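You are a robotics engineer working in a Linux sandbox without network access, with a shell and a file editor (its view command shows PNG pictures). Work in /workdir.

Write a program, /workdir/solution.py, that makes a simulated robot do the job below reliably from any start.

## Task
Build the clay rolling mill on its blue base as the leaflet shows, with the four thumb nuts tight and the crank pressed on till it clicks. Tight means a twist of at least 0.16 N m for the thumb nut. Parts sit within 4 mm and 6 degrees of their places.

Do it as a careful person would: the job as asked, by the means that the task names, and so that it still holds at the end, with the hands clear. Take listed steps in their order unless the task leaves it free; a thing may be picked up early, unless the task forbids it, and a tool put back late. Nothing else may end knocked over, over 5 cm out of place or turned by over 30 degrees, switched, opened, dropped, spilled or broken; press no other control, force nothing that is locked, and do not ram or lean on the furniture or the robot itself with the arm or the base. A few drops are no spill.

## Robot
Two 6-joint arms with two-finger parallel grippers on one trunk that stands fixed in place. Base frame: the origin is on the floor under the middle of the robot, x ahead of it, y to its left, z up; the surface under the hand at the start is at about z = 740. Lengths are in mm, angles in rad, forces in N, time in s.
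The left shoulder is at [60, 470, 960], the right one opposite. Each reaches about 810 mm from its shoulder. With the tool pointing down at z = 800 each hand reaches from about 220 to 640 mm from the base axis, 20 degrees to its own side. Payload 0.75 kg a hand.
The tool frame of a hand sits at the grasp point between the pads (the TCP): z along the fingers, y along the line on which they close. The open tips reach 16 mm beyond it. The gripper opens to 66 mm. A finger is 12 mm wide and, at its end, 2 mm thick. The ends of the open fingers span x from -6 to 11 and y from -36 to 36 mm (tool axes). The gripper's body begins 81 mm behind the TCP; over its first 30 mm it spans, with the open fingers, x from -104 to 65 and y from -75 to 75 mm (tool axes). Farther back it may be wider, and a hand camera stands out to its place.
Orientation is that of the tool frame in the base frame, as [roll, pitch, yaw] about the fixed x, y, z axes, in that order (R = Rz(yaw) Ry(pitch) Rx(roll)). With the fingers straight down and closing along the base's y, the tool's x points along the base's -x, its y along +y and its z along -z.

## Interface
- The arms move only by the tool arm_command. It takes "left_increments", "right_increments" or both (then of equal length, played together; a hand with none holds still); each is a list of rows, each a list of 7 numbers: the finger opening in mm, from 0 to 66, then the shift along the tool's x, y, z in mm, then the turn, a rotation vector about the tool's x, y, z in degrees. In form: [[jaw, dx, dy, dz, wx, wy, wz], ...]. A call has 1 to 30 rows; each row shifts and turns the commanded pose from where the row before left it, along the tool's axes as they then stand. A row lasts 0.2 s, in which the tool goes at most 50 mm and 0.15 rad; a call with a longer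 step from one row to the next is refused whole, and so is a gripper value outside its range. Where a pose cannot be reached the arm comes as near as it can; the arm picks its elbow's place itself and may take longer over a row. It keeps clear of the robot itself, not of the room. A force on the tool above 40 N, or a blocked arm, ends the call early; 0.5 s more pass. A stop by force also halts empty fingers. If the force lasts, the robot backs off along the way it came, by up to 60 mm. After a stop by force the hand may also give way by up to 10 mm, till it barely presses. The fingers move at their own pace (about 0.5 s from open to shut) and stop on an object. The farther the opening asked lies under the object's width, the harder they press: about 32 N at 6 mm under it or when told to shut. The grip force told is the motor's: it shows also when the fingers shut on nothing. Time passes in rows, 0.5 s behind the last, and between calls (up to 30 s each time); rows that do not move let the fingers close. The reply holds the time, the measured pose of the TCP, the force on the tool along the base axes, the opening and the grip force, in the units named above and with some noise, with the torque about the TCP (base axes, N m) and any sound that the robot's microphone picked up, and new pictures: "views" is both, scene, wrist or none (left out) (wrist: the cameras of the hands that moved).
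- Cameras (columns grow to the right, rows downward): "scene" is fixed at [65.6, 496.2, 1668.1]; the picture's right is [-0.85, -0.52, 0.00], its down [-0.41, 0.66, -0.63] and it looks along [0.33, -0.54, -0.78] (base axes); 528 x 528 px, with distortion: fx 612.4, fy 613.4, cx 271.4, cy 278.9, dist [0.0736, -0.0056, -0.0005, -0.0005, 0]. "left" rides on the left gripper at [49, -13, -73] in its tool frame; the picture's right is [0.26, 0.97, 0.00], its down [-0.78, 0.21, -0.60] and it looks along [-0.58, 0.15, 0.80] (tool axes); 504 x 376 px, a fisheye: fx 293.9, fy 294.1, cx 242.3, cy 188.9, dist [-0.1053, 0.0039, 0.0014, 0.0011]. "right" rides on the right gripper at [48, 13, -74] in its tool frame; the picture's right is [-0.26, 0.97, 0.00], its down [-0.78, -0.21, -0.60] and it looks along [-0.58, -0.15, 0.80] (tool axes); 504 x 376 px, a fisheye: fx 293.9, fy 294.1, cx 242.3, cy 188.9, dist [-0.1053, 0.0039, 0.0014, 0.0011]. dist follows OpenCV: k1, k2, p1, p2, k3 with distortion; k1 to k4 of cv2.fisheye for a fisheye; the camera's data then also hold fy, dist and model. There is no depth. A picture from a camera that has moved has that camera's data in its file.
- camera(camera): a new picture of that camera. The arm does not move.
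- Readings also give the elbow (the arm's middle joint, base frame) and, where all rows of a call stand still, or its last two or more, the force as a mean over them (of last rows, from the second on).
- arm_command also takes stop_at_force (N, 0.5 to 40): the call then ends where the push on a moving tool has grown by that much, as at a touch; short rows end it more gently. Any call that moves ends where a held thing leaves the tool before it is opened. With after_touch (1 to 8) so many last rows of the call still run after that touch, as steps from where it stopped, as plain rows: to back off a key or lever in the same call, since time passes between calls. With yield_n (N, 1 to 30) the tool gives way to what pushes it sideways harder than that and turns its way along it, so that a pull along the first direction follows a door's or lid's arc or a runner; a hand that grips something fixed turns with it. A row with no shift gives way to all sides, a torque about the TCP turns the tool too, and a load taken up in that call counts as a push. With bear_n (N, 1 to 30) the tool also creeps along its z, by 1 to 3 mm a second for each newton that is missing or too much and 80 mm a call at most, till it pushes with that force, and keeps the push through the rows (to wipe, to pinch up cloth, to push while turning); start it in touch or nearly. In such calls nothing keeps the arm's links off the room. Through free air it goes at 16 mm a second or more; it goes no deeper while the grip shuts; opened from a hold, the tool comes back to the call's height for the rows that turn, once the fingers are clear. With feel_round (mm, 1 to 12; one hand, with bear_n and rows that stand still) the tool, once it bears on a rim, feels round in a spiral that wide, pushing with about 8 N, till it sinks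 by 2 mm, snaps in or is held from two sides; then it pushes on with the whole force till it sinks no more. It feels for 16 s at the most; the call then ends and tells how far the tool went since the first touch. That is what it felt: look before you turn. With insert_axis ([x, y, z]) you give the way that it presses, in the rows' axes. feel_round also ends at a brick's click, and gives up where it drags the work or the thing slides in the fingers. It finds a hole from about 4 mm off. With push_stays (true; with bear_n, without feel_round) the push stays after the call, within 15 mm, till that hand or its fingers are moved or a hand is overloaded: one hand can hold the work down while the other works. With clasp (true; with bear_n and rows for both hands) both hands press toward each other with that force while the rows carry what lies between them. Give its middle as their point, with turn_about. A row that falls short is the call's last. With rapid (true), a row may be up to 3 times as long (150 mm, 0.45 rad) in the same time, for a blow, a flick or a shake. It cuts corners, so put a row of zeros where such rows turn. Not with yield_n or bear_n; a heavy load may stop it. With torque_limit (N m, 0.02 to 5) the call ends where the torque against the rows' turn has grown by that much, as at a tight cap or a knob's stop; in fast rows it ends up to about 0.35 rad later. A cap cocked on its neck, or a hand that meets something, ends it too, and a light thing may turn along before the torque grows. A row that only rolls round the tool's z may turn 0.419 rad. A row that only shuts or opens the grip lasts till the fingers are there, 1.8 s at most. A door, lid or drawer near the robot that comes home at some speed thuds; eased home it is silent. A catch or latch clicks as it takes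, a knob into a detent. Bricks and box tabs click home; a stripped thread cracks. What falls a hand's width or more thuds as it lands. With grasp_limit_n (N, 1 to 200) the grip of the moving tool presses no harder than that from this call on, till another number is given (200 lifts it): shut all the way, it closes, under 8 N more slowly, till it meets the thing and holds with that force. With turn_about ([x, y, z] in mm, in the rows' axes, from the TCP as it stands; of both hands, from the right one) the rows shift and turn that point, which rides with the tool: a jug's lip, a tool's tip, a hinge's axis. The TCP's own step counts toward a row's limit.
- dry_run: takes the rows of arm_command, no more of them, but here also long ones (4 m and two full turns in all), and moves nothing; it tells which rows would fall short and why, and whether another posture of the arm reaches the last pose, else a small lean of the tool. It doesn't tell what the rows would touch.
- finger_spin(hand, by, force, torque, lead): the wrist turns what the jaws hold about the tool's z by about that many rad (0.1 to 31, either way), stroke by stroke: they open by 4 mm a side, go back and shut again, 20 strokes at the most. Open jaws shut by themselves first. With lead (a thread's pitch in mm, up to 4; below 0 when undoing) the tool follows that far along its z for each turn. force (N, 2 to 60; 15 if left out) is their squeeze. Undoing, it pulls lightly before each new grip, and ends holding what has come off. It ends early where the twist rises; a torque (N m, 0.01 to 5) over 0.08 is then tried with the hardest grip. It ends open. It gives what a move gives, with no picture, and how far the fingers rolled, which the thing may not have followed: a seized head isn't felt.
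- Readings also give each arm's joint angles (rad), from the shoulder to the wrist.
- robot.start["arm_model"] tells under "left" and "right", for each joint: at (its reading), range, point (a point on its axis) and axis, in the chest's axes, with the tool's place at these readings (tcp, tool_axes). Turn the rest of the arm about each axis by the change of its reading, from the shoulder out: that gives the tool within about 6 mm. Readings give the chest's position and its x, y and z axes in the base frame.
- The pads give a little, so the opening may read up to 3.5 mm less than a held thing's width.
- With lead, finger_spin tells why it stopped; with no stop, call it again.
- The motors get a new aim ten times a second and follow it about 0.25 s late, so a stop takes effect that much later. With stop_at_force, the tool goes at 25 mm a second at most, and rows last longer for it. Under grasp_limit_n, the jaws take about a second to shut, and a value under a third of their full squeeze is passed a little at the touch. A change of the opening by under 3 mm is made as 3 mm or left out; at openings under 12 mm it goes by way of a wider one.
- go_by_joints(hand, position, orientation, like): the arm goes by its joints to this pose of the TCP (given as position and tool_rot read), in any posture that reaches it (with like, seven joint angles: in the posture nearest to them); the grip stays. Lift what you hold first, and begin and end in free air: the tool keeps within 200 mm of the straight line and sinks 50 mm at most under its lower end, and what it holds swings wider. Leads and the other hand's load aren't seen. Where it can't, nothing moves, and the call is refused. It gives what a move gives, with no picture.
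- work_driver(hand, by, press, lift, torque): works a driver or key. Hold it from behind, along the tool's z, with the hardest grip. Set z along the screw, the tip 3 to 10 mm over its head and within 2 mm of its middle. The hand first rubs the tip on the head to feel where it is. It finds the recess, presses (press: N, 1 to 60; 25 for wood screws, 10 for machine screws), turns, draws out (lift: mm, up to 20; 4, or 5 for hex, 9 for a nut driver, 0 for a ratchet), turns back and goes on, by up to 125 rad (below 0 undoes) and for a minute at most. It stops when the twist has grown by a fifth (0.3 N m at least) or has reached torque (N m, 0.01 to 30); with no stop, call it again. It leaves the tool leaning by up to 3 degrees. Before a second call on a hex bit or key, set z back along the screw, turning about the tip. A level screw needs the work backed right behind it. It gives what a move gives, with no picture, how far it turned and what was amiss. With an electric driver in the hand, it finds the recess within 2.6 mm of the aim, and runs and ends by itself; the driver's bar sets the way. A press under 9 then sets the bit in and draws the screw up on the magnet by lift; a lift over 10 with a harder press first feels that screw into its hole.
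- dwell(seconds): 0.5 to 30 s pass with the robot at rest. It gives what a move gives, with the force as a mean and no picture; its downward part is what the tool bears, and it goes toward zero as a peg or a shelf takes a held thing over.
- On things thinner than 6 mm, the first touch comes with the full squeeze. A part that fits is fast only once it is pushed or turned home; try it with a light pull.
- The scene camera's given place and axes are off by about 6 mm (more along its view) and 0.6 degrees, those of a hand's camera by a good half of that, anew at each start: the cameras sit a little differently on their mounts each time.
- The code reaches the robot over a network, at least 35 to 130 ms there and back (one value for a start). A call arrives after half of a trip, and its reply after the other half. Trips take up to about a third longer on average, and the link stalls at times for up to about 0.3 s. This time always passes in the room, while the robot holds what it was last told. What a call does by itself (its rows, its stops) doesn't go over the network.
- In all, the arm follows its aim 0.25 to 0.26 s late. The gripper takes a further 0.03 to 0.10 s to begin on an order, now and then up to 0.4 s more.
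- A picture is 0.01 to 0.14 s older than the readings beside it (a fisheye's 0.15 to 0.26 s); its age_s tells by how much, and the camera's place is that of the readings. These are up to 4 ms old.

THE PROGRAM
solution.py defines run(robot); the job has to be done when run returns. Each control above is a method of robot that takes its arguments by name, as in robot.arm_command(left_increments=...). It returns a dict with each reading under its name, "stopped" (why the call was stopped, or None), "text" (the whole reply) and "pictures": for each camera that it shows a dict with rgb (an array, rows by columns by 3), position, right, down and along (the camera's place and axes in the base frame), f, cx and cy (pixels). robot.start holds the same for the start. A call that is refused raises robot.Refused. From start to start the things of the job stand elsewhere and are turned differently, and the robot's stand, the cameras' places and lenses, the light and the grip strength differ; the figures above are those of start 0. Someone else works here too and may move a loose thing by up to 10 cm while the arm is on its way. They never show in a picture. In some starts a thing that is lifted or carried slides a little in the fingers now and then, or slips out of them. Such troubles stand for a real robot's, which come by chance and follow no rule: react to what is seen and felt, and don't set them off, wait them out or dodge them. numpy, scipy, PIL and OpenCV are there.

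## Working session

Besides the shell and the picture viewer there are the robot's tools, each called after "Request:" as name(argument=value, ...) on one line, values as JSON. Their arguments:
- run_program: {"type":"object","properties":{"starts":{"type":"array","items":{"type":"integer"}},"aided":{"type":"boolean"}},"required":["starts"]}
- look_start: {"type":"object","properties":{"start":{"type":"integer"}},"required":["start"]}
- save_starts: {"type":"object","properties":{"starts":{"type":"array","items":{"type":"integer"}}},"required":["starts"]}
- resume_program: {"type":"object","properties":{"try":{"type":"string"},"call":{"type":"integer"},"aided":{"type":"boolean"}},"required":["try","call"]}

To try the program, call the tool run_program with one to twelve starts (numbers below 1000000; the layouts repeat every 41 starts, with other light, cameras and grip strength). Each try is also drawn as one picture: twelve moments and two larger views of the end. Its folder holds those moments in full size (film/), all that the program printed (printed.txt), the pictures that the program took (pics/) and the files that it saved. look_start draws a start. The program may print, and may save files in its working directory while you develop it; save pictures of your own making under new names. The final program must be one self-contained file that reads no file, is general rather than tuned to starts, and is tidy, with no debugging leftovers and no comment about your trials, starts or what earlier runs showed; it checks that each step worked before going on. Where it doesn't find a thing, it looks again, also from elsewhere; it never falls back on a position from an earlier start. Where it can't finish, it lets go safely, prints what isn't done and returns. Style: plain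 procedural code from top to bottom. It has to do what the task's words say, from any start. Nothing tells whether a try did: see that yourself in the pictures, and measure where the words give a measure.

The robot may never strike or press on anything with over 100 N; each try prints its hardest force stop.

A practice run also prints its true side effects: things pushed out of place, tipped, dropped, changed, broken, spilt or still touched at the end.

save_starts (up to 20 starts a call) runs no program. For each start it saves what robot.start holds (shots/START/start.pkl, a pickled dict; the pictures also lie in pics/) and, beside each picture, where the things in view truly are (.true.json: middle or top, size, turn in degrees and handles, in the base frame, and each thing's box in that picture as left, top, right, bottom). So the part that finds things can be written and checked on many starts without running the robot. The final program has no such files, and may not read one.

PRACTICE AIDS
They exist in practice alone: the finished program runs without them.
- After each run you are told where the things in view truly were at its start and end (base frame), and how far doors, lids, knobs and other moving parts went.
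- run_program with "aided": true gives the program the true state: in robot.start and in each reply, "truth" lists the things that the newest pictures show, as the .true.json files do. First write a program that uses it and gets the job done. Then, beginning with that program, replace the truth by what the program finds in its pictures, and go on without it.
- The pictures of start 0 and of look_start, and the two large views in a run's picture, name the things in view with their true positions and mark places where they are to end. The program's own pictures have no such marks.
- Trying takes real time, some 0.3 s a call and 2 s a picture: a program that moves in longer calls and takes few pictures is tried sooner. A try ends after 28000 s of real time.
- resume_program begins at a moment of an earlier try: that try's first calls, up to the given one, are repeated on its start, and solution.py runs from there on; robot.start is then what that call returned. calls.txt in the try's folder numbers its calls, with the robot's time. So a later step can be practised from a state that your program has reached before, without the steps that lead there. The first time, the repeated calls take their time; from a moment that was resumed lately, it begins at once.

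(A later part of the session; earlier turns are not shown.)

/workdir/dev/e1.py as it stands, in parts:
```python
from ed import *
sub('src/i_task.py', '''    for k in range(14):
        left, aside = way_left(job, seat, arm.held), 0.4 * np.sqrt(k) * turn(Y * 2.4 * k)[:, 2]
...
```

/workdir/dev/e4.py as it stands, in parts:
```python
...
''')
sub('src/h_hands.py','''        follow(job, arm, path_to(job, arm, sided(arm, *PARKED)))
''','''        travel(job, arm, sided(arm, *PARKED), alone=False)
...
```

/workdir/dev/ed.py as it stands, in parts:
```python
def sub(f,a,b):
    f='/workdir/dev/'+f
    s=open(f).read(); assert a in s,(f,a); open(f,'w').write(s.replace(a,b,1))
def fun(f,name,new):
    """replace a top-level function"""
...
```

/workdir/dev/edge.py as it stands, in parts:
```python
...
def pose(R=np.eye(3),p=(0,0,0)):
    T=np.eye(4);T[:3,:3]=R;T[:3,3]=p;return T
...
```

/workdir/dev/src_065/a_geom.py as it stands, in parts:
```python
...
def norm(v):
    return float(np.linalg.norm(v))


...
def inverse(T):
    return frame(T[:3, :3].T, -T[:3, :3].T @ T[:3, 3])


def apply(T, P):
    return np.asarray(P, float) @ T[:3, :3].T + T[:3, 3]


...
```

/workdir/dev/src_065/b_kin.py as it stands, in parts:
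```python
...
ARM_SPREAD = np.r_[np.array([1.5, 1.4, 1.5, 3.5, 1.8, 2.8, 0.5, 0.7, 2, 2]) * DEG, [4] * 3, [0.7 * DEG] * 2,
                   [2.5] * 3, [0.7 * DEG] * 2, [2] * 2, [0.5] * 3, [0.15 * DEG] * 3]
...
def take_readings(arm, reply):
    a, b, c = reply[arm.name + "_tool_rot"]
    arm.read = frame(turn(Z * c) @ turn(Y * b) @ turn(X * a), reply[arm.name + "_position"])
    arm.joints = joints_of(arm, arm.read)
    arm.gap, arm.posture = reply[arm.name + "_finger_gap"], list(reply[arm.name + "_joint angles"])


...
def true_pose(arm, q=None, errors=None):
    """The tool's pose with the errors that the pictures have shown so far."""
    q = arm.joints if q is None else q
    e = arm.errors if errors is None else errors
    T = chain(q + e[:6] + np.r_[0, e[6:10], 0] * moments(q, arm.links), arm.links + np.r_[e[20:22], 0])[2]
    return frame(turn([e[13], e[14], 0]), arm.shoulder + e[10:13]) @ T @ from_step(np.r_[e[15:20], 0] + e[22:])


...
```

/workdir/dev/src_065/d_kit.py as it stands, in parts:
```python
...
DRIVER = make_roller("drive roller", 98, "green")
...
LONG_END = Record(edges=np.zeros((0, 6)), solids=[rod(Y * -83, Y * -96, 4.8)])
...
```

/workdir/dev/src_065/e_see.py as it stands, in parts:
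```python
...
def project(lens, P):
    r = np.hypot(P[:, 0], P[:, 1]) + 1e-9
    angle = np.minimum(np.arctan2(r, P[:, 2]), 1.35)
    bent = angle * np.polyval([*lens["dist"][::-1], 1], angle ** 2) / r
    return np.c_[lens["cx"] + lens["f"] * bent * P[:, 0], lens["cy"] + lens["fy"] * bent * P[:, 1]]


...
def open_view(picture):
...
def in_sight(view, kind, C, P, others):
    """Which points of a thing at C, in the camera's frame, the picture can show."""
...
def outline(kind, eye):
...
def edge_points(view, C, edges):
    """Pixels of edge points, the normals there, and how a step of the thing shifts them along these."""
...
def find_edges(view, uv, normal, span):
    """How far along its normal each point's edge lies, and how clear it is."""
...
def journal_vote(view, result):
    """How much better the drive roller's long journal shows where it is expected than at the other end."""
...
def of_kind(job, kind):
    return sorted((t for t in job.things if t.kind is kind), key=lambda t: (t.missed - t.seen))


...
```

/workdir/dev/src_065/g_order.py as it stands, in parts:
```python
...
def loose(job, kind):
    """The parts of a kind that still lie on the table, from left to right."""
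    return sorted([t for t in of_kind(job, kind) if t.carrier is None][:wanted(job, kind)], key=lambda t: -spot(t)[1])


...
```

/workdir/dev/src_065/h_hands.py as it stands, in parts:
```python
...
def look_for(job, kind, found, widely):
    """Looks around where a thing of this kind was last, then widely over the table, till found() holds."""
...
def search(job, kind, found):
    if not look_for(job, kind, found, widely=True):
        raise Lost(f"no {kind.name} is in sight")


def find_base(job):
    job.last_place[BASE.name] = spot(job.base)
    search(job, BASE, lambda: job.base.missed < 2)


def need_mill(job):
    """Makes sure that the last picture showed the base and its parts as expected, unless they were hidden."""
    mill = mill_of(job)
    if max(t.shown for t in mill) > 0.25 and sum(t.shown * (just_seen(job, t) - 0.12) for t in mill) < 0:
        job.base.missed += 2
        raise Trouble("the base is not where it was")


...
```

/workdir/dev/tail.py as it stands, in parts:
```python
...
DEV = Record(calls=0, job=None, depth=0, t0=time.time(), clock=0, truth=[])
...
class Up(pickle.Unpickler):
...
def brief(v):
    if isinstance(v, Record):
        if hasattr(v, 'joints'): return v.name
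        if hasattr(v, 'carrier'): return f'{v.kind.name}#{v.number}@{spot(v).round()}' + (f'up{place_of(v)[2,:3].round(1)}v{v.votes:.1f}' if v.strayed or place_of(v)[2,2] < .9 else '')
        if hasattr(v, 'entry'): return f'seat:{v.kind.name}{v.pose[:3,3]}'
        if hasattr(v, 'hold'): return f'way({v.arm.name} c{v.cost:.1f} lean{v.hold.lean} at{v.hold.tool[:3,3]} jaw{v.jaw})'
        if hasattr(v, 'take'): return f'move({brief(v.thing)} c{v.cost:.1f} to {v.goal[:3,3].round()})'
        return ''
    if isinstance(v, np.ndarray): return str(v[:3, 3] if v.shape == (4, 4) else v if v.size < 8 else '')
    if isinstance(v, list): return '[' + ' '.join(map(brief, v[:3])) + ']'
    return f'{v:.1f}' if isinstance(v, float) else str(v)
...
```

View /workdir/runs/066_start124/film.png

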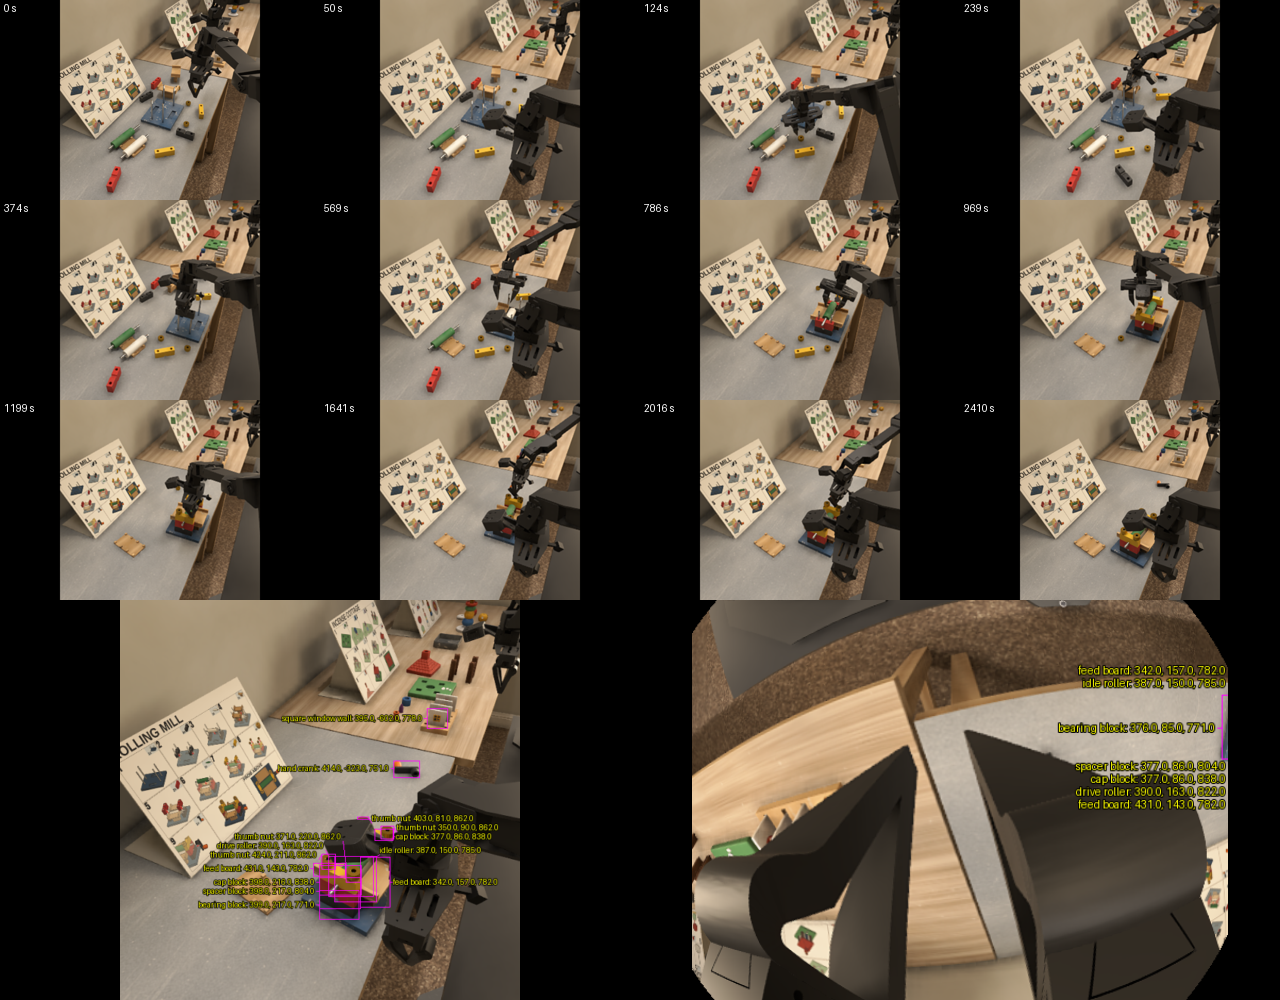

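```bash
cd /workdir && grep -n -i "stop" runs/066_start124/calls.txt | head -5; head -3 runs/066_start124/calls.txt; ls runs/066_start124/pics | grep -v json | head -150 | sed 's/.png//;s/_right/r/;s/_left/l/' | tr '\n' ' '; grep -n "LONG_END\|votes" dev/src/*.py | cut -c1-190
```

```text
1 0.8 s go_by_joints
2 1.5 s go_by_joints
3 4.1 s arm_command
000l 000r 000_scene 006l 008l 011l 013l 016l 018l 021l 023l 026l 030r 032r 035r 037r 040r 042r 045r 047r 050r 055l 058l 065l 069l 076l 080l 082l 094l 097l 1000r 1011r 1026r 1037r 1049r 104l 1061r 1073r 1084r 1087r 1090r 1093r 1097r 1100r 1102r 1106r 1109r 1111r 111r 113r 1147r 1153r 1156r 1158r 1162r 1165r 1168r 117r 1200r 1207r 1210r 1212r 1218r 121r 1221r 1224r 1261r 1269r 1272r 1274r 1284r 1287r 128r 1291r 1327r 132r 1334r 1337r 1339r 1343r 1346r 1349r 134r 1356r 1361l 1366r 1368r 1372r 1375r 1378r 139r 1414r 1422r 1425r 1427r 1431r 1434r 1436r 143r 1468r 1475r 1478r 1480r 1485r 1488r 1490r 152r 1533r 1540r 1543r 1545r 1549r 1552r 1554r 156r 158r 1597r 1604r 1607r 1609r 1613r 1616r 1618r 1660r 1668r 1671r 1673r 1681r 1684r 1687r 168r 1731r 1737r 1740r 1742r 1749r 1752r 1754r 175r 1785r 178r 1793r 1796r 1798r 1802r 1806r 1809r 181r 1840r 1849r dev/src/d_kit.py:111:LONG_END = Record(edges=np.zeros((0, 6)), solids=[rod(Y * -83, Y * -96, 4.8)])
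dev/src/e_see.py:233:    thing = Record(kind=kind, seen=0, missed=0, seen_at=-1, shown=0.0, votes=0.0, moves=0, lay=T,
dev/src/e_see.py:415:        thing.votes += journal_vote(view, result) if thing.kind is DRIVER else groove_vote(view, thing.kind, result)
dev/src/e_see.py:416:        if thing.votes < 0:
dev/src/e_see.py:417:            thing.votes *= -1
dev/src/e_see.py:572:        edges = outline(LONG_END, inverse(C)[:3, 3])
dev/src/ef_fallen.py:29:def colour_votes(views, P):
dev/src/ef_fallen.py:31:    return sum(pixels(view.votes, project(view.lens, apply(inverse(view.camera), P.reshape(-1, 3))))
dev/src/ef_fallen.py:38:    votes = colour_votes(views, space)
dev/src/ef_fallen.py:39:    best = space[np.argmax(votes - np.linalg.norm(space - p, axis=1) / 150)]
dev/src/ef_fallen.py:40:    patch = space[(votes > 1.5) & (np.linalg.norm(space - best, axis=1) < 1.5 * kind.radius)]
dev/src/ef_fallen.py:54:            score = colour_votes(views, P).mean(2) - np.maximum(0, TABLE - P[..., 2].min(2)) / 10
dev/src/ef_fallen.py:62:    shape = silhouette(view, kind, result.C, kind.colour) & (view.votes != 0)
dev/src/ef_fallen.py:63:    patch = (view.votes > 0) & grow(shape, 8)
dev/src/ef_fallen.py:97:        view.votes = np.where(colour, 1, np.where(covered, 0, -np.minimum(away / 5, 2)))
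```

```bash
cd /workdir && sed -n '395,425p;545,600p' dev/src/e_see.py; sed -n '95,112p' dev/src/d_kit.py; ls runs/066_start124/pics | grep -v json | sed 's/.png//;s/_right/r/;s/_left/l/' | sort -n | awk '$1+0>380 && $1+0<560' | tr '\n' ' '
```

```text
    arm.faded_at, arm.slopes = arm.read, None
    return own, keep


def convincing(result, strict=False):
    if result is None:
        return False
    if strict:
        return result.share > 0.6 and result.support > 0.72 and result.shown > 0.5 and result.surprise < 5
    allowed = 8 if result.share > 0.7 and result.support > 0.85 else 5.5
    return result.share > 0.4 and result.support > 0.55 and result.shown > 0.12 and result.surprise < allowed


def accept(job, view, arm, thing, result):
    commit(job, absorb(job, arm, thing, result))
    view.fits.append((thing, result))
    thing.seen, thing.missed, thing.seen_at = thing.seen + 1, 0, job.looks
    view.known |= grow(result.shape, 2)
    may_be_turned = thing.kind is DRIVER or thing.kind.twin is not None and thing.strayed and result.range < 260
    if may_be_turned and thing.carrier is None:
        thing.votes += journal_vote(view, result) if thing.kind is DRIVER else groove_vote(view, thing.kind, result)
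        if thing.votes < 0:
            thing.votes *= -1
            turn_round(job, thing, thing.kind.twin)


def fit_loosely(job, view, arm, thing, mm, degrees):
    """Tries whether a thing has been shifted a little; if it is not found so, nothing changes."""
    before = job.doubt.copy()
    loosen(job, thing, (mm, mm, 0), (0, 0, degrees))
    result = fit(job, view, arm, thing)
        if any(t.seen_at == job.looks or t.carrier is not None or t is job.base
               for t in clashing if t.kind.radius > 0.5 * kind.radius):
            continue
        thing = add_thing(job, kind, T, 4, 7)
        result = fit(job, view, arm, thing)
        if not convincing(result, strict=True) or not stands_out(view, kind, result.shape):
            forget(job, thing)
            continue
        loosen(job, thing, (25, 25, 0), (0, 0, 6))
        accept(job, view, arm, thing, result)
        depth[view.known] = 0
        for other in clashing:
            if other.carrier is None:
                forget(job, other)


def stands_out(view, kind, shape):
    """Whether a shape lies on the bare table and its colour ends with it."""
    around = grow(shape, 8) & ~grow(shape, 3) & view.free & ~view.known
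    return (view.colours["grey"][around].sum() > 0.4 * around.sum()
            and view.colours[kind.colour][around].sum() < 0.25 * around.sum())


def journal_vote(view, result):
    """How much better the drive roller's long journal shows where it is expected than at the other end."""
    clearness = []
    for C in result.C, result.C @ DRIVER.twin:
        edges = outline(LONG_END, inverse(C)[:3, 3])
        edges = edges[in_sight(view, DRIVER, C, edges[:, :3], result.others)]
        if len(edges) < 8:
            return 0.0
        clearness.append(find_edges(view, *edge_points(view, C, edges)[:2], 2)[1].mean())
    return clearness[0] - clearness[1]


def groove_vote(view, kind, result):
    """How far the light and shade of a block's groove show where they are expected, and not on its other side."""
    vote = 0.0
    for (sign, C), (P, normal) in product(((1, result.C), (-1, result.C @ kind.twin)), kind.strips):
        if normal @ unit(inverse(C)[:3, 3] - P.mean(0)) > 0.3 and in_sight(view, kind, C, P, result.others).all():
            light = pixels(view.tints[..., 2], project(view.lens, apply(C, P))).reshape(3, -1)
            vote += sign * np.clip(np.log(np.ptp(np.median(light, 0)) / 0.22 + 0.01), -1, 1)
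    return vote


def study(job, arm, picture):
    """Brings all that is known up to date with one picture of a hand's camera."""
    fade(job, arm)
    job.looks += 1
    view = open_view(picture)
    view.known, view.fits = np.zeros_like(view.free), []
    hide_fingers(view, arm)
    sort_colours(view, arm)
    for thing in sorted(job.things, key=lambda t: (t.carrier is not None, t.missed, -t.kind.radius)):
        if thing.kind is not REST:
            track(job, view, arm, thing)
def make_roller(name, journal, colour):
    solids = [rod((0, -54.5, 0), (0, 54.5, 0), 16, colour), rod((0, 0.6 - journal, 0), (0, 77.4, 0), 4.9)]
    return make_kind(name, 1, solids, lies=22.0, period=np.pi if journal == 78 else 2 * np.pi)


POCKET = [(-10.6, -30.7), (10.6, -30.7), (10.6, 30.7), (-10.6, 30.7)]
BASE = make_kind("base", 1, [box((-75, 75), (-90, 90), (3, PLATE), "blue")] + [
    rod((s * STUD_X, t * STUD_Y, PLATE), (s * STUD_X, t * STUD_Y, STUD_TOP - 3), 3.8) for s in PAIR for t in PAIR], [
    line((s * POCKET_X + a[0], a[1], PLATE), (s * POCKET_X + b[0], b[1], PLATE))
    for s in PAIR for a, b in zip(POCKET, POCKET[1:] + POCKET)])
BEARING = make_block("bearing block", 30, "black", groove=30)
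SPACER = make_block("spacer", 37, "red")
CAP = make_block("cap", 30, "yellow", groove=0)
IDLER = make_roller("idle roller", 78, "white")
DRIVER = make_roller("drive roller", 98, "green")
DRIVER.twin = spin(Z * np.pi)
LONG_END = Record(edges=np.zeros((0, 6)), solids=[rod(Y * -83, Y * -96, 4.8)])
BOARD = make_kind("feed board", 2, [
383r 385r 395r 401r 404r 406r 416r 421r 423r 444r 449r 455l 457l 462l 465l 467l 477l 482r 484r 495r 500r 504r 524r 530l 532l 539l 542l 549l 558l 
```

```bash
cd /workdir && ls runs/066_start124/pics | grep -v json | sed 's/.png//;s/_right/r/;s/_left/l/' | sort -n | awk '$1+0>300 && $1+0<380' | tr '\n' ' '; python3 - <<'E'
import cv2,numpy as np,glob
ims=[]
for n in ['008_left','013_left','021_left','023_left','455_left','457_left','530_left','532_left','539_left']:
    f=f'/workdir/runs/066_start124/pics/{n}.png'
    im=cv2.imread(f)[::-1,::-1].copy(); cv2.putText(im,n,(5,15),0,.5,(0,255,255),1); ims.append(im)
cv2.imwrite('/workdir/dev/m.jpg',np.vstack([np.hstack(ims[i:i+3]) for i in range(0,9,3)]),[1,82])
E
```

```text
304r 322r 327l 329l 340l 343l 346l 362l 367r 369r 
```

View /workdir/dev/m.jpg

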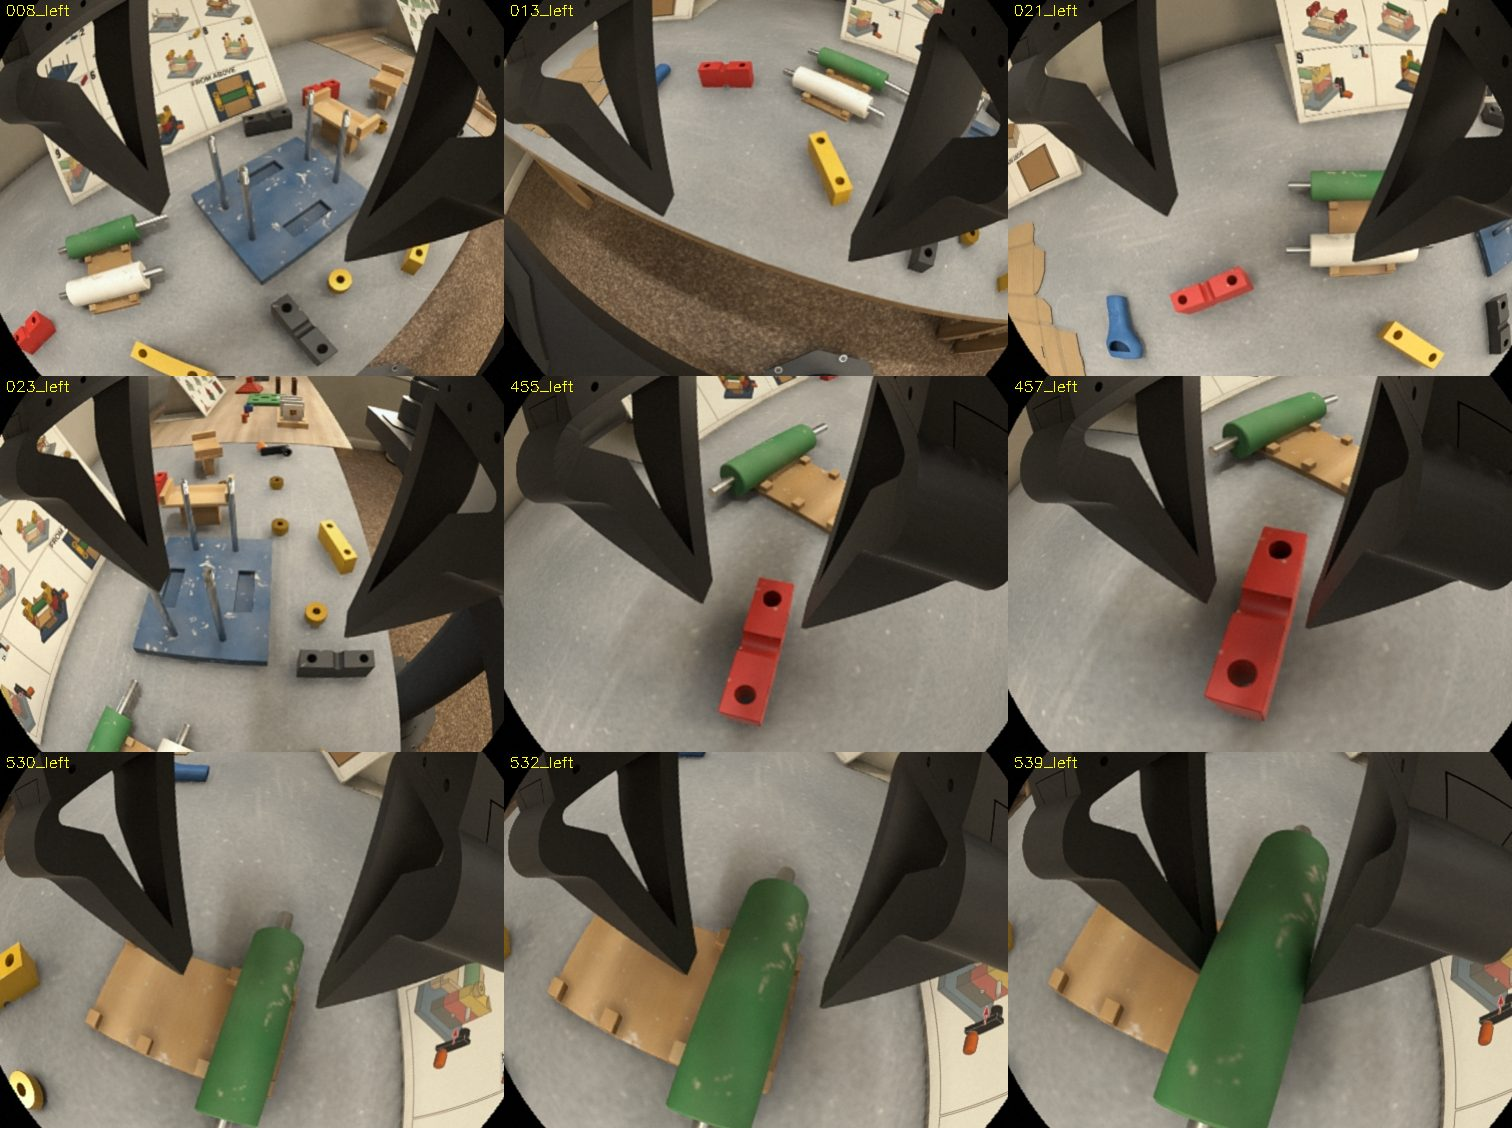

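```bash
cd /workdir/dev && ./mk.sh && cat > q30.py <<'E'
import pickle,sys,numpy as np,glob,re
sys.path.insert(0,'/workdir');from solution import *
DEV.robot=None
out=[]
for d in sorted(glob.glob('/workdir/runs/0[56][0-9]_start*')):
    if int(d.split('/')[-1][:3])<52 or not os.path.exists(d+'/out.txt'): continue
    txt=open(d+'/out.txt').read()
    m=re.search(r'\[ *(\d+)\] fill_seat seat:drive',txt);f=re.search(r'\[ *(\d+)\] fill_seat seat:bearing',txt)
    if not m or not f: continue
    v=[]
    for c in f[1],m[1]:
        job=Up(open(f'{d}/ck_{c}.pkl','rb')).load();t=of_kind(job,DRIVER)
        v.append(round(t[0].votes*np.sign(t[0].pose[1,1]),2) if t else np.nan)
    out.append((v[1],v[0],d.split('/')[-1]))
out.sort();print(len(out));print(' '.join(f'{b}->{a}({n[9:]})' for a,b,n in out))
E
python3 q30.py; sed -n '/^def find_edges/,/^def /p;/^def edge_points/,/^def /p;/^def outline/,/^def /p' src/e_see.py src/d_kit.py
```

```text
75
0.0->0.0(87) 0.26->0.26(63) 0.48->0.48(74) 0.75->0.56(83) 0.68->0.68(61) 0.77->0.77(50) 0.78->0.78(46) 0.82->0.82(91) 0.84->0.84(98) 0.98->0.98(75) 1.06->1.06(72) 1.1->1.1(41) 1.29->1.29(58) 1.37->1.37(90) 1.41->1.41(68) 1.44->1.44(118) 1.51->1.51(52) 1.53->1.53(44) 1.53->1.53(62) 1.54->1.54(103) 1.56->1.56(102) 1.61->1.61(68) 1.61->1.61(106) 1.03->1.63(120) 0.84->1.69(96) 0.85->1.73(55) 1.76->1.76(60) 1.77->1.77(66) 1.77->1.77(82) 1.87->1.87(101) 1.9->1.9(78) 1.4->1.92(104) 1.93->1.93(48) 1.81->1.97(65) 1.98->1.98(89) 2.02->2.02(43) 2.03->2.03(88) 2.04->2.04(94) 1.81->2.1(65) 2.13->2.13(85) 2.18->2.18(70) 2.19->2.19(84) 2.2->2.2(54) 2.22->2.22(95) 2.25->2.32(77) 2.33->2.33(76) 2.4->2.4(71) 2.42->2.42(47) 2.42->2.42(71) 2.48->2.48(121) 2.58->2.58(117) 1.81->2.59(0) 2.09->2.64(93) 2.65->2.65(64) 0.98->2.69(42) 2.89->2.89(119) 2.93->2.93(80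) 2.95->2.95(53) 2.96->2.96(56) 2.96->2.96(97) 2.32->3.1(79) 2.83->3.57(99) 2.71->3.61(105) 1.27->3.64(49) 3.65->3.65(45) 3.39->3.83(67) 3.4->3.85(92) 3.41->3.97(51) 2.54->4.03(73) 4.35->4.35(100) 3.8->4.8(69) 4.13->6.94(59) 3.55->8.25(86) 3.49->8.73(67) 1.55->12.47(57)
def outline(kind, eye):
    edges = [kind.edges]
    for s in kind.solids:
        if s.form == "rod":
            n = unit(s.b - s.a)
            out = eye - s.a - n * (n @ (eye - s.a))
            sine = s.r / norm(out)
            for side in PAIR if sine < 0.95 else ():
                flank = s.r * (unit(out) * sine + side * np.cross(n, unit(out)) * np.sqrt(1 - sine ** 2))
                edges.append(line(s.a + flank, s.b + flank))
    return np.vstack(edges)


def silhouette(view, kind, C, colour=None):
def edge_points(view, C, edges):
    """Pixels of edge points, the normals there, and how a step of the thing shifts them along these."""
    P = edges[:, :3]
    uv = project(view.lens, apply(C, P))
    slopes = np.stack([(project(view.lens, apply(C, P + 0.01 * axis)) - uv) / 0.01 for axis in (X, Y, Z)], 2)
    tangent = np.einsum("nij,nj->ni", slopes, edges[:, 3:])
    normal = tangent[:, ::-1] * [1, -1] / (np.linalg.norm(tangent, axis=1)[:, None] + 1e-9)
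    J = np.einsum("ni,nij->nj", normal, slopes)
    return uv, normal, np.c_[J, np.cross(P, J)]


def find_edges(view, uv, normal, span):
def find_edges(view, uv, normal, span):
    """How far along its normal each point's edge lies, and how clear it is."""
    gap = 0.5 if span < 8 else 1.0
    steps = np.arange(-span - 2 * gap, span + 2.01 * gap, gap)
    profile = 0
    for aside in (-1.5, 0, 1.5):
        at = (uv + aside * normal[:, ::-1] * [1, -1])[:, None] + steps[:, None] * normal[:, None]
        profile = profile + cv2.remap(view.tones, at.astype(np.float32), None, cv2.INTER_LINEAR,
                                      borderMode=cv2.BORDER_REPLICATE) / 3
    slope = np.linalg.norm(profile[:, 2:] - profile[:, :-2], axis=2) / (2 * gap)
    before, here, after, steps = slope[:, :-2], slope[:, 1:-1], slope[:, 2:], steps[2:-2]
    score = np.sqrt(here) * (here >= before) * (here >= after) * np.exp(-0.5 * (steps / (0.8 * span)) ** 2)
    best = np.arange(len(uv)), score.argmax(1)
    a, b, c = before[best], here[best], after[best]
    offset = steps[best[1]] + gap * np.clip(0.5 * (a - c) / np.minimum(a - 2 * b + c, -1e-6), -0.5, 0.5)
    return offset, np.clip((b - 1.2) / 4, 0, 1) * (score[best] > 0)


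def find_mount(arm, pictures):
```

```bash
cd /workdir/dev && sed -n '1,16p' q9.py | cut -c1-260; sed -n '/^def study(/,/^def map_table/p' src/e_see.py | sed -n '10,75p'; sed -n '/^def turn_round/,/^def /p;/^def in_sight/,/^def /p' src/e_see.py; cat ../runs/064_start117/pics/008_left.json | head -c 700
```

```text
import pickle,sys,numpy as np
np.set_printoptions(suppress=True,linewidth=200,precision=1)
tr=pickle.load(open(f'/workdir/runs/{sys.argv[1]}/trace.pkl','rb'))
h=sys.argv[2];k=h=='right'
for c,n,kw,r in tr:
    if int(sys.argv[3])<=c<=int(sys.argv[4]):
        cmd=np.array(r[h+'_position'])-r['cmd'][k][0][:3,3]
        print(c,n[:3],r['rows'].get(h+'_increments',''),r['clock'],np.array(r[h+'_position']),'r-c',cmd,'q6',r[h+'_joint angles'][6],'gap',r[h+'_finger_gap'],'F',np.array(r[h+'_contact_force']),'tz',r[h+'_torque'][2],str(r['stopped'] or '')[:40])
        if thing.kind is not REST:
            track(job, view, arm, thing)
    for kind in KINDS:
        view.camera = true_pose(arm) @ arm.mount
        if not of_kind(job, BASE) if kind is BASE else arm.knows_base and wanted(job, kind):
            discover(job, view, arm, kind)
        arm.knows_base |= any(t.seen_at == job.looks for t in of_kind(job, BASE))
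    return view


def of_kind(job, kind):
    return sorted((t for t in job.things if t.kind is kind), key=lambda t: (t.missed - t.seen))


def stance_of(thing):
    ups = [(place_of(thing) @ S)[2, :3] for S in thing.kind.alike]
    return max(thing.kind.stances, key=lambda stance: (ups @ stance.pose[2, :3]).max())


def upright(thing):
    return frame(turn(Z * heading(thing.pose)), [*thing.pose[:2, 3], TABLE + thing.kind.lies])


def study_all(job, replies):
    """Works through the first pictures twice, and after each pass solves for arms and things at once."""
    for trust in (1.0, 0.25):
        job.things, job.doubt, views = [], np.diag(np.tile(trust * ARM_SPREAD, 2) ** 2), []
        for arm, reply in replies:
            take_readings(arm, reply)
            views.append(study(job, arm, reply["pictures"][arm.name]))
        for _ in range(4):
            job.doubt = np.pad(np.diag(np.tile(ARM_SPREAD, 2) ** 2), (0, 6 * len(job.things)))
            change = np.zeros(len(job.doubt))
            for arm in job.arms:
                arm.errors[-6:] = 0
                change[slot(job, arm)] = -arm.errors
            for thing in job.things:
                put_on_table(job, thing, upright(thing), 60, 20)
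            for (arm, reply), view in zip(replies, views):
                take_readings(arm, reply)
                passing, keep = fade(job, arm)
                change[passing] *= keep
                for thing, result in view.fits:
                    if known(job, thing) and apart(expect(job, arm, thing)[0], result.C)[1] < 20:
                        change = absorb(job, arm, thing, result, change)
            commit(job, change)
    for (arm, reply), view in zip(replies, views):
        take_readings(arm, reply)
        map_table(job, arm, view)


def map_table(job, arm, view):
def in_sight(view, kind, C, P, others):
    """Which points of a thing at C, in the camera's frame, the picture can show."""
    Q = apply(C, P)
    seen = (Q[:, 2] > 10) & pixels(view.free, project(view.lens, Q))
    seen[seen] = ~hidden(kind.solids, inverse(C)[:3, 3], P[seen])
    for other, back in others:
        seen[seen] = ~hidden(other.solids, back[:3, 3], apply(back, Q[seen]))
    return seen


def outline(kind, eye):
def turn_round(job, thing, twin):
    """Takes a thing to lie the other way round, which is known as well as the first."""
    own, A = slot(job, thing), adjoint(inverse(twin))
    thing.pose, job.doubt[own] = thing.pose @ twin, A @ job.doubt[own]
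    job.doubt[:, own] = job.doubt[:, own] @ A.T


def sensitivity(job, item):
{"position": [343.2, 153.8, 1036.2], "right": [0.575, 0.8178, -0.0232], "down": [0.622, -0.4186, 0.6617], "along": [0.5314, -0.3949, -0.7495], "f": 293.9, "cx": 242.3, "cy": 188.9, "fy": 294.1, "dist": [-0.1053, 0.0039, 0.0014, 0.0011], "model": "fisheye", "age_s": 0.168}
```

```bash
cd /workdir/dev && sed -n '/^def open_view/,/^def /p' src/e_see.py; cat > q31.py <<'E'
import pickle,sys,numpy as np,glob,re,json
sys.path.insert(0,'/workdir');import solution as S;from solution import *
DEV.robot=None;DEV.out=open('/dev/null','w')
part=int(sys.argv[1]);D=[];cur={}
acc=S.accept
def hook(job,view,arm,thing,result):
    if thing.kind is DRIVER:
        W=true_pose(arm)@arm.mount@result.C
        C=result.C if cur['stage']!='survey' or W[1,1]>0 else result.C@DRIVER.twin
        st=cur['stage'] if cur['stage']=='survey' else 'loose' if thing.carrier is None else 'mill' if thing.carrier is job.base else 'hand'
        cur['got'].append(dict(run=cur['run'],stage=st,look=job.looks,lens=dict(view.lens),free=np.packbits(view.free),C=C,others=[(k.name,b) for k,b in result.others],range=result.range,name=cur.get('name')))
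    acc(job,view,arm,thing,result)
S.accept=hook
runs=[d for d in sorted(glob.glob('/workdir/runs/0[56][0-9]_start*')) if int(d.split('/')[-1][:3]) in (54,55,59,61,64) and os.path.exists(d+'/out.txt')]
for d in runs[part::2]:
    txt=open(d+'/out.txt').read();tr=pickle.load(open(d+'/trace.pkl','rb'))
    f=re.search(r'\[ *(\d+)\] fill_seat seat:bearing',txt);m=re.search(r'\[ *(\d+)\] fill_seat seat:drive',txt);e=re.search(r'\[ *(\d+)\] fill_seat seat:cap',txt)
    if not(m and e): continue
    job=Up(open(f'{d}/ck_{f[1]}.pkl','rb')).load()
    files=sorted((p for p in glob.glob(d+'/pics/*.png') if int(os.path.basename(p).split('_')[0])>0),key=lambda p:int(os.path.basename(p).split('_')[0]))[:18]
    rs=[t[3] for t in tr if t[2].get('views')=='wrist'][:18];replies=[]
    for p,r in zip(files,rs):
        pic=json.load(open(p[:-4]+'.json'));pic['rgb']=cv2.imread(p)[:,:,::-1].copy();arm=job.arms['right' in p]
        replies.append((arm,dict(r,pictures={arm.name:pic})))
    cur.update(run=d.split('/')[-1],stage='survey',got=[]);job.base=None;job.looks=0;S.study=S._study
    for a in job.arms: vars(a).setdefault('setbacks',[])
    job.things,job.doubt=[],np.diag(np.tile(.25*ARM_SPREAD,2)**2)
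    for arm,r in replies:
        take_readings(arm,r);S._study(job,arm,r['pictures'][arm.name])
    cur['stage']='later'
    for p in sorted(glob.glob(d+'/s*.pkl')):
        c=int(os.path.basename(p)[1:5])
        if int(m[1])<=c<=int(e[1])+12:
            job,an,pic,_=Up(open(p,'rb')).load();cur['name']=c;S._study(job,job.arms[an=='right'],pic)
    pickle.dump(cur['got'],open(f'/tmp/jv/{cur["run"]}.pkl','wb'));cur['name']=None
E
mkdir -p /tmp/jv; (OMP_NUM_THREADS=1 timeout 560 python3 q31.py 0 & OMP_NUM_THREADS=1 timeout 560 python3 q31.py 1; wait) 2>&1 | tail -8; ls /tmp/jv | wc -l; du -sh /tmp/jv
```

```text
def open_view(picture):
    smooth = cv2.GaussianBlur(picture["rgb"].astype(np.float32), (0, 0), 0.7)
    red, green, blue = np.moveaxis(16 * np.sqrt(smooth + 8), 2, 0)
    v, u = np.mgrid[:smooth.shape[0], :smooth.shape[1]]
    free = (u > 2) & (v > 2) & (u < u.max() - 2) & (v < v.max() - 2)
    free &= np.hypot(u - picture["cx"], v - picture["cy"]) < 262
    tones = np.dstack([(red + green + blue) / 3, 1.3 * (red - green), 1.1 * (blue - (red + green) / 2)])
    return Record(lens=picture, smooth=smooth, tones=tones, free=free)


def hide_fingers(view, arm):
54
447M	/tmp/jv
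```

```bash
cd /workdir/dev && cat > jv.py <<'E'
import pickle,sys,numpy as np,glob
sys.path.insert(0,'/workdir');from solution import *
def items():
    for f in sorted(glob.glob('/tmp/jv/*.pkl')):
        for g in pickle.load(open(f,'rb')):
            v=open_view(g['lens']);v.free=np.unpackbits(g['free'])[:v.free.size].reshape(v.free.shape).astype(bool)
            yield g,v,Record(C=g['C'],others=[(ALLKINDS[n],b) for n,b in g['others']],range=g['range'])
E
cat > q32.py <<'E'
from jv import *
R=[];crops={}
for g,v,r in items():
    for sign,C in((1,r.C),(-1,r.C@DRIVER.twin)):
        e=outline(LONG_END,inverse(C)[:3,3]);e=e[in_sight(v,DRIVER,C,e[:,:3],r.others)]
        if len(e)<8: continue
        uv,n,_=edge_points(v,C,e);c=find_edges(v,uv,n,2)[1].mean()
        w=np.ptp(project(v.lens,apply(C,[Y*-83,Y*-96])),axis=0);w=norm(w)
        R.append((g['stage'],sign,norm(apply(C,Y*-90)),c,w,g['run']))
        if sign*(c-.4)<-.15:
            p=uv.mean(0);im=cv2.getRectSubPix(np.ascontiguousarray(v.lens['rgb'][:,:,::-1]),(60,60),tuple(map(float,p)));im=cv2.resize(im,None,fx=2,fy=2,interpolation=cv2.INTER_CUBIC)
            for q in uv[[0,-1]]: cv2.circle(im,tuple(np.round((q-p+30)*2).astype(int)),1,(255,0,255),-1)
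            cv2.putText(im,f'{g["stage"][:2]}{c:.1f} {R[-1][2]:.0f}',(2,11),0,.4,(0,255,255),1);crops.setdefault(sign,[]).append(im)
for st in('survey','loose','hand','mill'):
    for lo,hi in((0,200),(200,300),(300,380),(380,900)):
        s=f'{st:7}{lo:4}'
        for sign in(1,-1):
            c=np.array([r[3] for r in R if r[0]==st and r[1]==sign and lo<=r[2]<hi])
            s+=f' | {sign:2} n{len(c):4} '+(str(np.percentile(c,[1,10,50,90,99]).round(2).tolist()) if len(c) else '')
        print(s)
rows=[]
for sign in(1,-1):
    L=crops[sign];print(sign,len(L));L=L[::max(1,len(L)//30)][:30];L+=[L[0]*0]*(30-len(L));rows+=[np.hstack(L[i:i+10]) for i in(0,10,20)]
cv2.imwrite('m.jpg',np.vstack(rows),[1,85])
E
python3 q32.py
```

```text
survey    0 |  1 n   0  | -1 n   0 
survey  200 |  1 n  11 [0.77, 0.85, 0.97, 1.0, 1.0] | -1 n  28 [0.0, 0.0, 0.02, 0.13, 0.18]
survey  300 |  1 n 117 [0.47, 0.51, 0.85, 1.0, 1.0] | -1 n  66 [0.0, 0.0, 0.02, 0.08, 0.16]
survey  380 |  1 n 122 [0.5, 0.6, 0.95, 1.0, 1.0] | -1 n 242 [0.0, 0.0, 0.07, 0.59, 0.91]
loose     0 |  1 n  64 [0.23, 0.52, 0.79, 1.0, 1.0] | -1 n   4 [0.01, 0.01, 0.03, 0.06, 0.07]
loose   200 |  1 n  40 [0.47, 0.68, 0.96, 1.0, 1.0] | -1 n   0 
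loose   300 |  1 n   0  | -1 n   0 
loose   380 |  1 n   1 [0.82, 0.82, 0.82, 0.82, 0.82] | -1 n   2 [0.3, 0.34, 0.53, 0.71, 0.75]
hand      0 |  1 n 150 [0.6, 0.83, 1.0, 1.0, 1.0] | -1 n   0 
hand    200 |  1 n   0  | -1 n   0 
hand    300 |  1 n   0  | -1 n   0 
hand    380 |  1 n   0  | -1 n   0 
mill      0 |  1 n  38 [0.87, 1.0, 1.0, 1.0, 1.0] | -1 n   2 [0.03, 0.04, 0.08, 0.13, 0.14]
mill    200 |  1 n  22 [0.68, 1.0, 1.0, 1.0, 1.0] | -1 n   1 [0.62, 0.62, 0.62, 0.62, 0.62]
mill    300 |  1 n   0  | -1 n   0 
mill    380 |  1 n   0  | -1 n   0 
1 1
-1 32
```

View /workdir/dev/m.jpg

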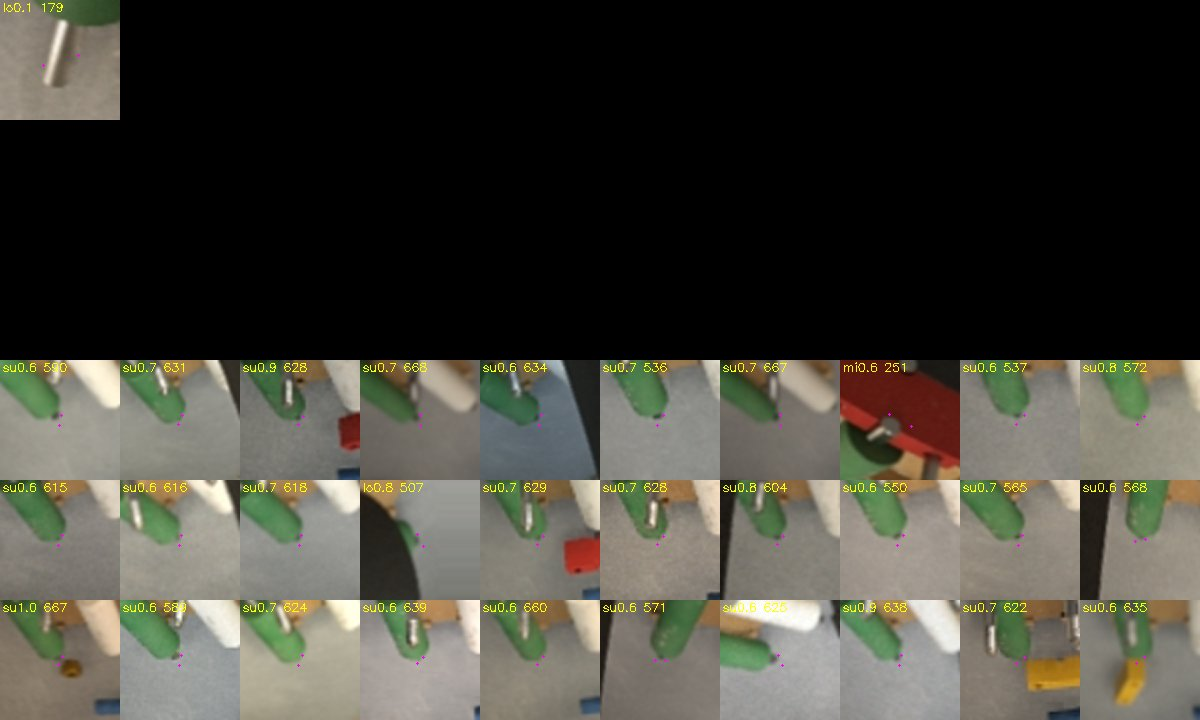

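```bash
cd /workdir/dev && cat > /tmp/e2.py <<'E'
from ed import *
fun('src/e_see.py','journal_vote','''def journal_vote(view, result):
    """How far the drive roller's long journal shows where it is expected, and not at the other end."""
    vote = 0.0
    for sign, C in (1, result.C), (-1, result.C @ DRIVER.twin):
        edges = outline(LONG_END, inverse(C)[:3, 3])
        edges = edges[in_sight(view, DRIVER, C, edges[:, :3], result.others)]
        root, tip = project(view.lens, apply(C, [LONG_END.solids[0].a, LONG_END.solids[0].b]))
        if len(edges) >= 8 and norm(tip - root) > 7:
            vote += sign * np.clip(4 * find_edges(view, *edge_points(view, C, edges)[:2], 2)[1].mean() - 1.4, -1, 1)
    return vote
''')
E
PYTHONPATH=. python3 /tmp/e2.py && ./mk.sh && cat > q33.py <<'E'
from jv import *
import collections
R=[];T=collections.defaultdict(lambda:[0,0]);bad=[]
for g,v,r in items():
    if g['stage'] in('survey','loose'):
        x=journal_vote(v,r);T[g['run']][g['stage']=='loose']+=x
        if x<0: bad.append((g['run'],g['stage'],round(x,1)))
        for sign,C in((1,r.C),(-1,r.C@DRIVER.twin)):
            e=outline(LONG_END,inverse(C)[:3,3]);e=e[in_sight(v,DRIVER,C,e[:,:3],r.others)]
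            if len(e)>=8: R.append((sign,norm(np.ptp(project(v.lens,apply(C,[Y*-83,Y*-96])),axis=0)),find_edges(v,*edge_points(v,C,e)[:2],2)[1].mean()))
R=np.array(R)
for lo,hi in((0,3),(3,4),(4,5),(5,6),(6,7),(7,9),(9,12),(12,99)):
    s=f'{lo}-{hi}'
    for sign in(1,-1):
        c=R[(R[:,0]==sign)&(R[:,1]>=lo)&(R[:,1]<hi),2];s+=f' | {sign:2} n{len(c):4} '+(str(np.percentile(c,[0,10,50,90,100]).round(2).tolist()) if len(c) else '')
    print(s)
print(sorted(round(float(t[0]),1) for t in T.values()));print(bad)
E
python3 q33.py
```

```text
0-3 |  1 n   0  | -1 n  27 [0.19, 0.33, 0.58, 0.8, 1.0]
3-4 |  1 n   6 [0.76, 0.79, 0.96, 1.0, 1.0] | -1 n  24 [0.22, 0.3, 0.6, 0.78, 0.92]
4-5 |  1 n  20 [0.82, 0.85, 0.95, 1.0, 1.0] | -1 n  17 [0.08, 0.21, 0.38, 0.48, 0.51]
5-6 |  1 n  21 [0.43, 0.5, 0.78, 1.0, 1.0] | -1 n  19 [0.01, 0.04, 0.16, 0.35, 0.46]
6-7 |  1 n  15 [0.5, 0.76, 0.99, 1.0, 1.0] | -1 n  44 [0.0, 0.0, 0.04, 0.13, 0.43]
7-9 |  1 n  41 [0.5, 0.57, 0.96, 1.0, 1.0] | -1 n  83 [0.0, 0.0, 0.02, 0.11, 0.22]
9-12 |  1 n 158 [0.43, 0.54, 0.9, 1.0, 1.0] | -1 n  87 [0.0, 0.0, 0.02, 0.09, 0.22]
12-99 |  1 n  94 [0.13, 0.57, 0.85, 1.0, 1.0] | -1 n  41 [0.0, 0.0, 0.03, 0.13, 0.19]
[4.7, 4.9, 4.9, 5.0, 5.0, 5.0, 5.0, 5.0, 5.3, 5.7, 5.7, 5.7, 5.8, 5.9, 6.0, 6.0, 6.0, 6.1, 6.2, 6.3, 6.3, 6.5, 6.7, 6.8, 6.9, 6.9, 7.0, 7.0, 7.0, 7.1, 7.5, 7.5, 7.6, 7.6, 7.7, 7.7, 7.8, 7.9, 8.0, 8.0, 8.0, 8.0, 8.0, 8.0, 8.9, 9.0, 9.0, 9.0, 9.0, 9.9, 9.9, 10.0, 10.6, 11.0]
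[('054_start66', 'loose', np.float32(-0.3)), ('064_start118', 'loose', np.float32(-0.9))]
```

```bash
cd /workdir/dev && cat > /tmp/e3.py <<'E'
from ed import *
sub('src/i_task.py','''    find_base(job)
    search(job, seat.kind, lambda: loose(job, seat.kind))
''','''    find_base(job)
    if seat.kind is DRIVER:
        look_for(job, DRIVER, lambda: knows_long_journal(job), widely=True)
    search(job, seat.kind, lambda: loose(job, seat.kind))
''')
sub('src/h_hands.py','''def need_mill(job):''','''def knows_long_journal(job):
    """Whether the pictures have made it clear which way round the drive roller lies."""
    return any(thing.votes > 1.5 for thing in loose(job, DRIVER))


def need_mill(job):''')
E
PYTHONPATH=. python3 /tmp/e3.py && sed -i "s/if v.strayed or place_of(v)\[2,2\] < .9 else/if v.strayed or v.kind is DRIVER or place_of(v)[2,2] < .9 else/" tail.py && ./mk.sh && rm -rf /tmp/jv/*start[0-9].pkl; sed -n '/^def forget/,/^def /p' src/e_see.py; df -h /workdir /tmp | tail -2
```

```text
def forget(job, thing):
    if thing.seen:
        job.last_place[thing.kind.name] = spot(thing)
    own = slot(job, thing)
    job.doubt = np.delete(np.delete(job.doubt, own, 0), own, 1)
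    job.things = [t for t in job.things if t is not thing]


def adjoint(T):
/dev/vda        252G   37G   45G  45% /
/dev/vda        252G   37G   45G  45% /
```

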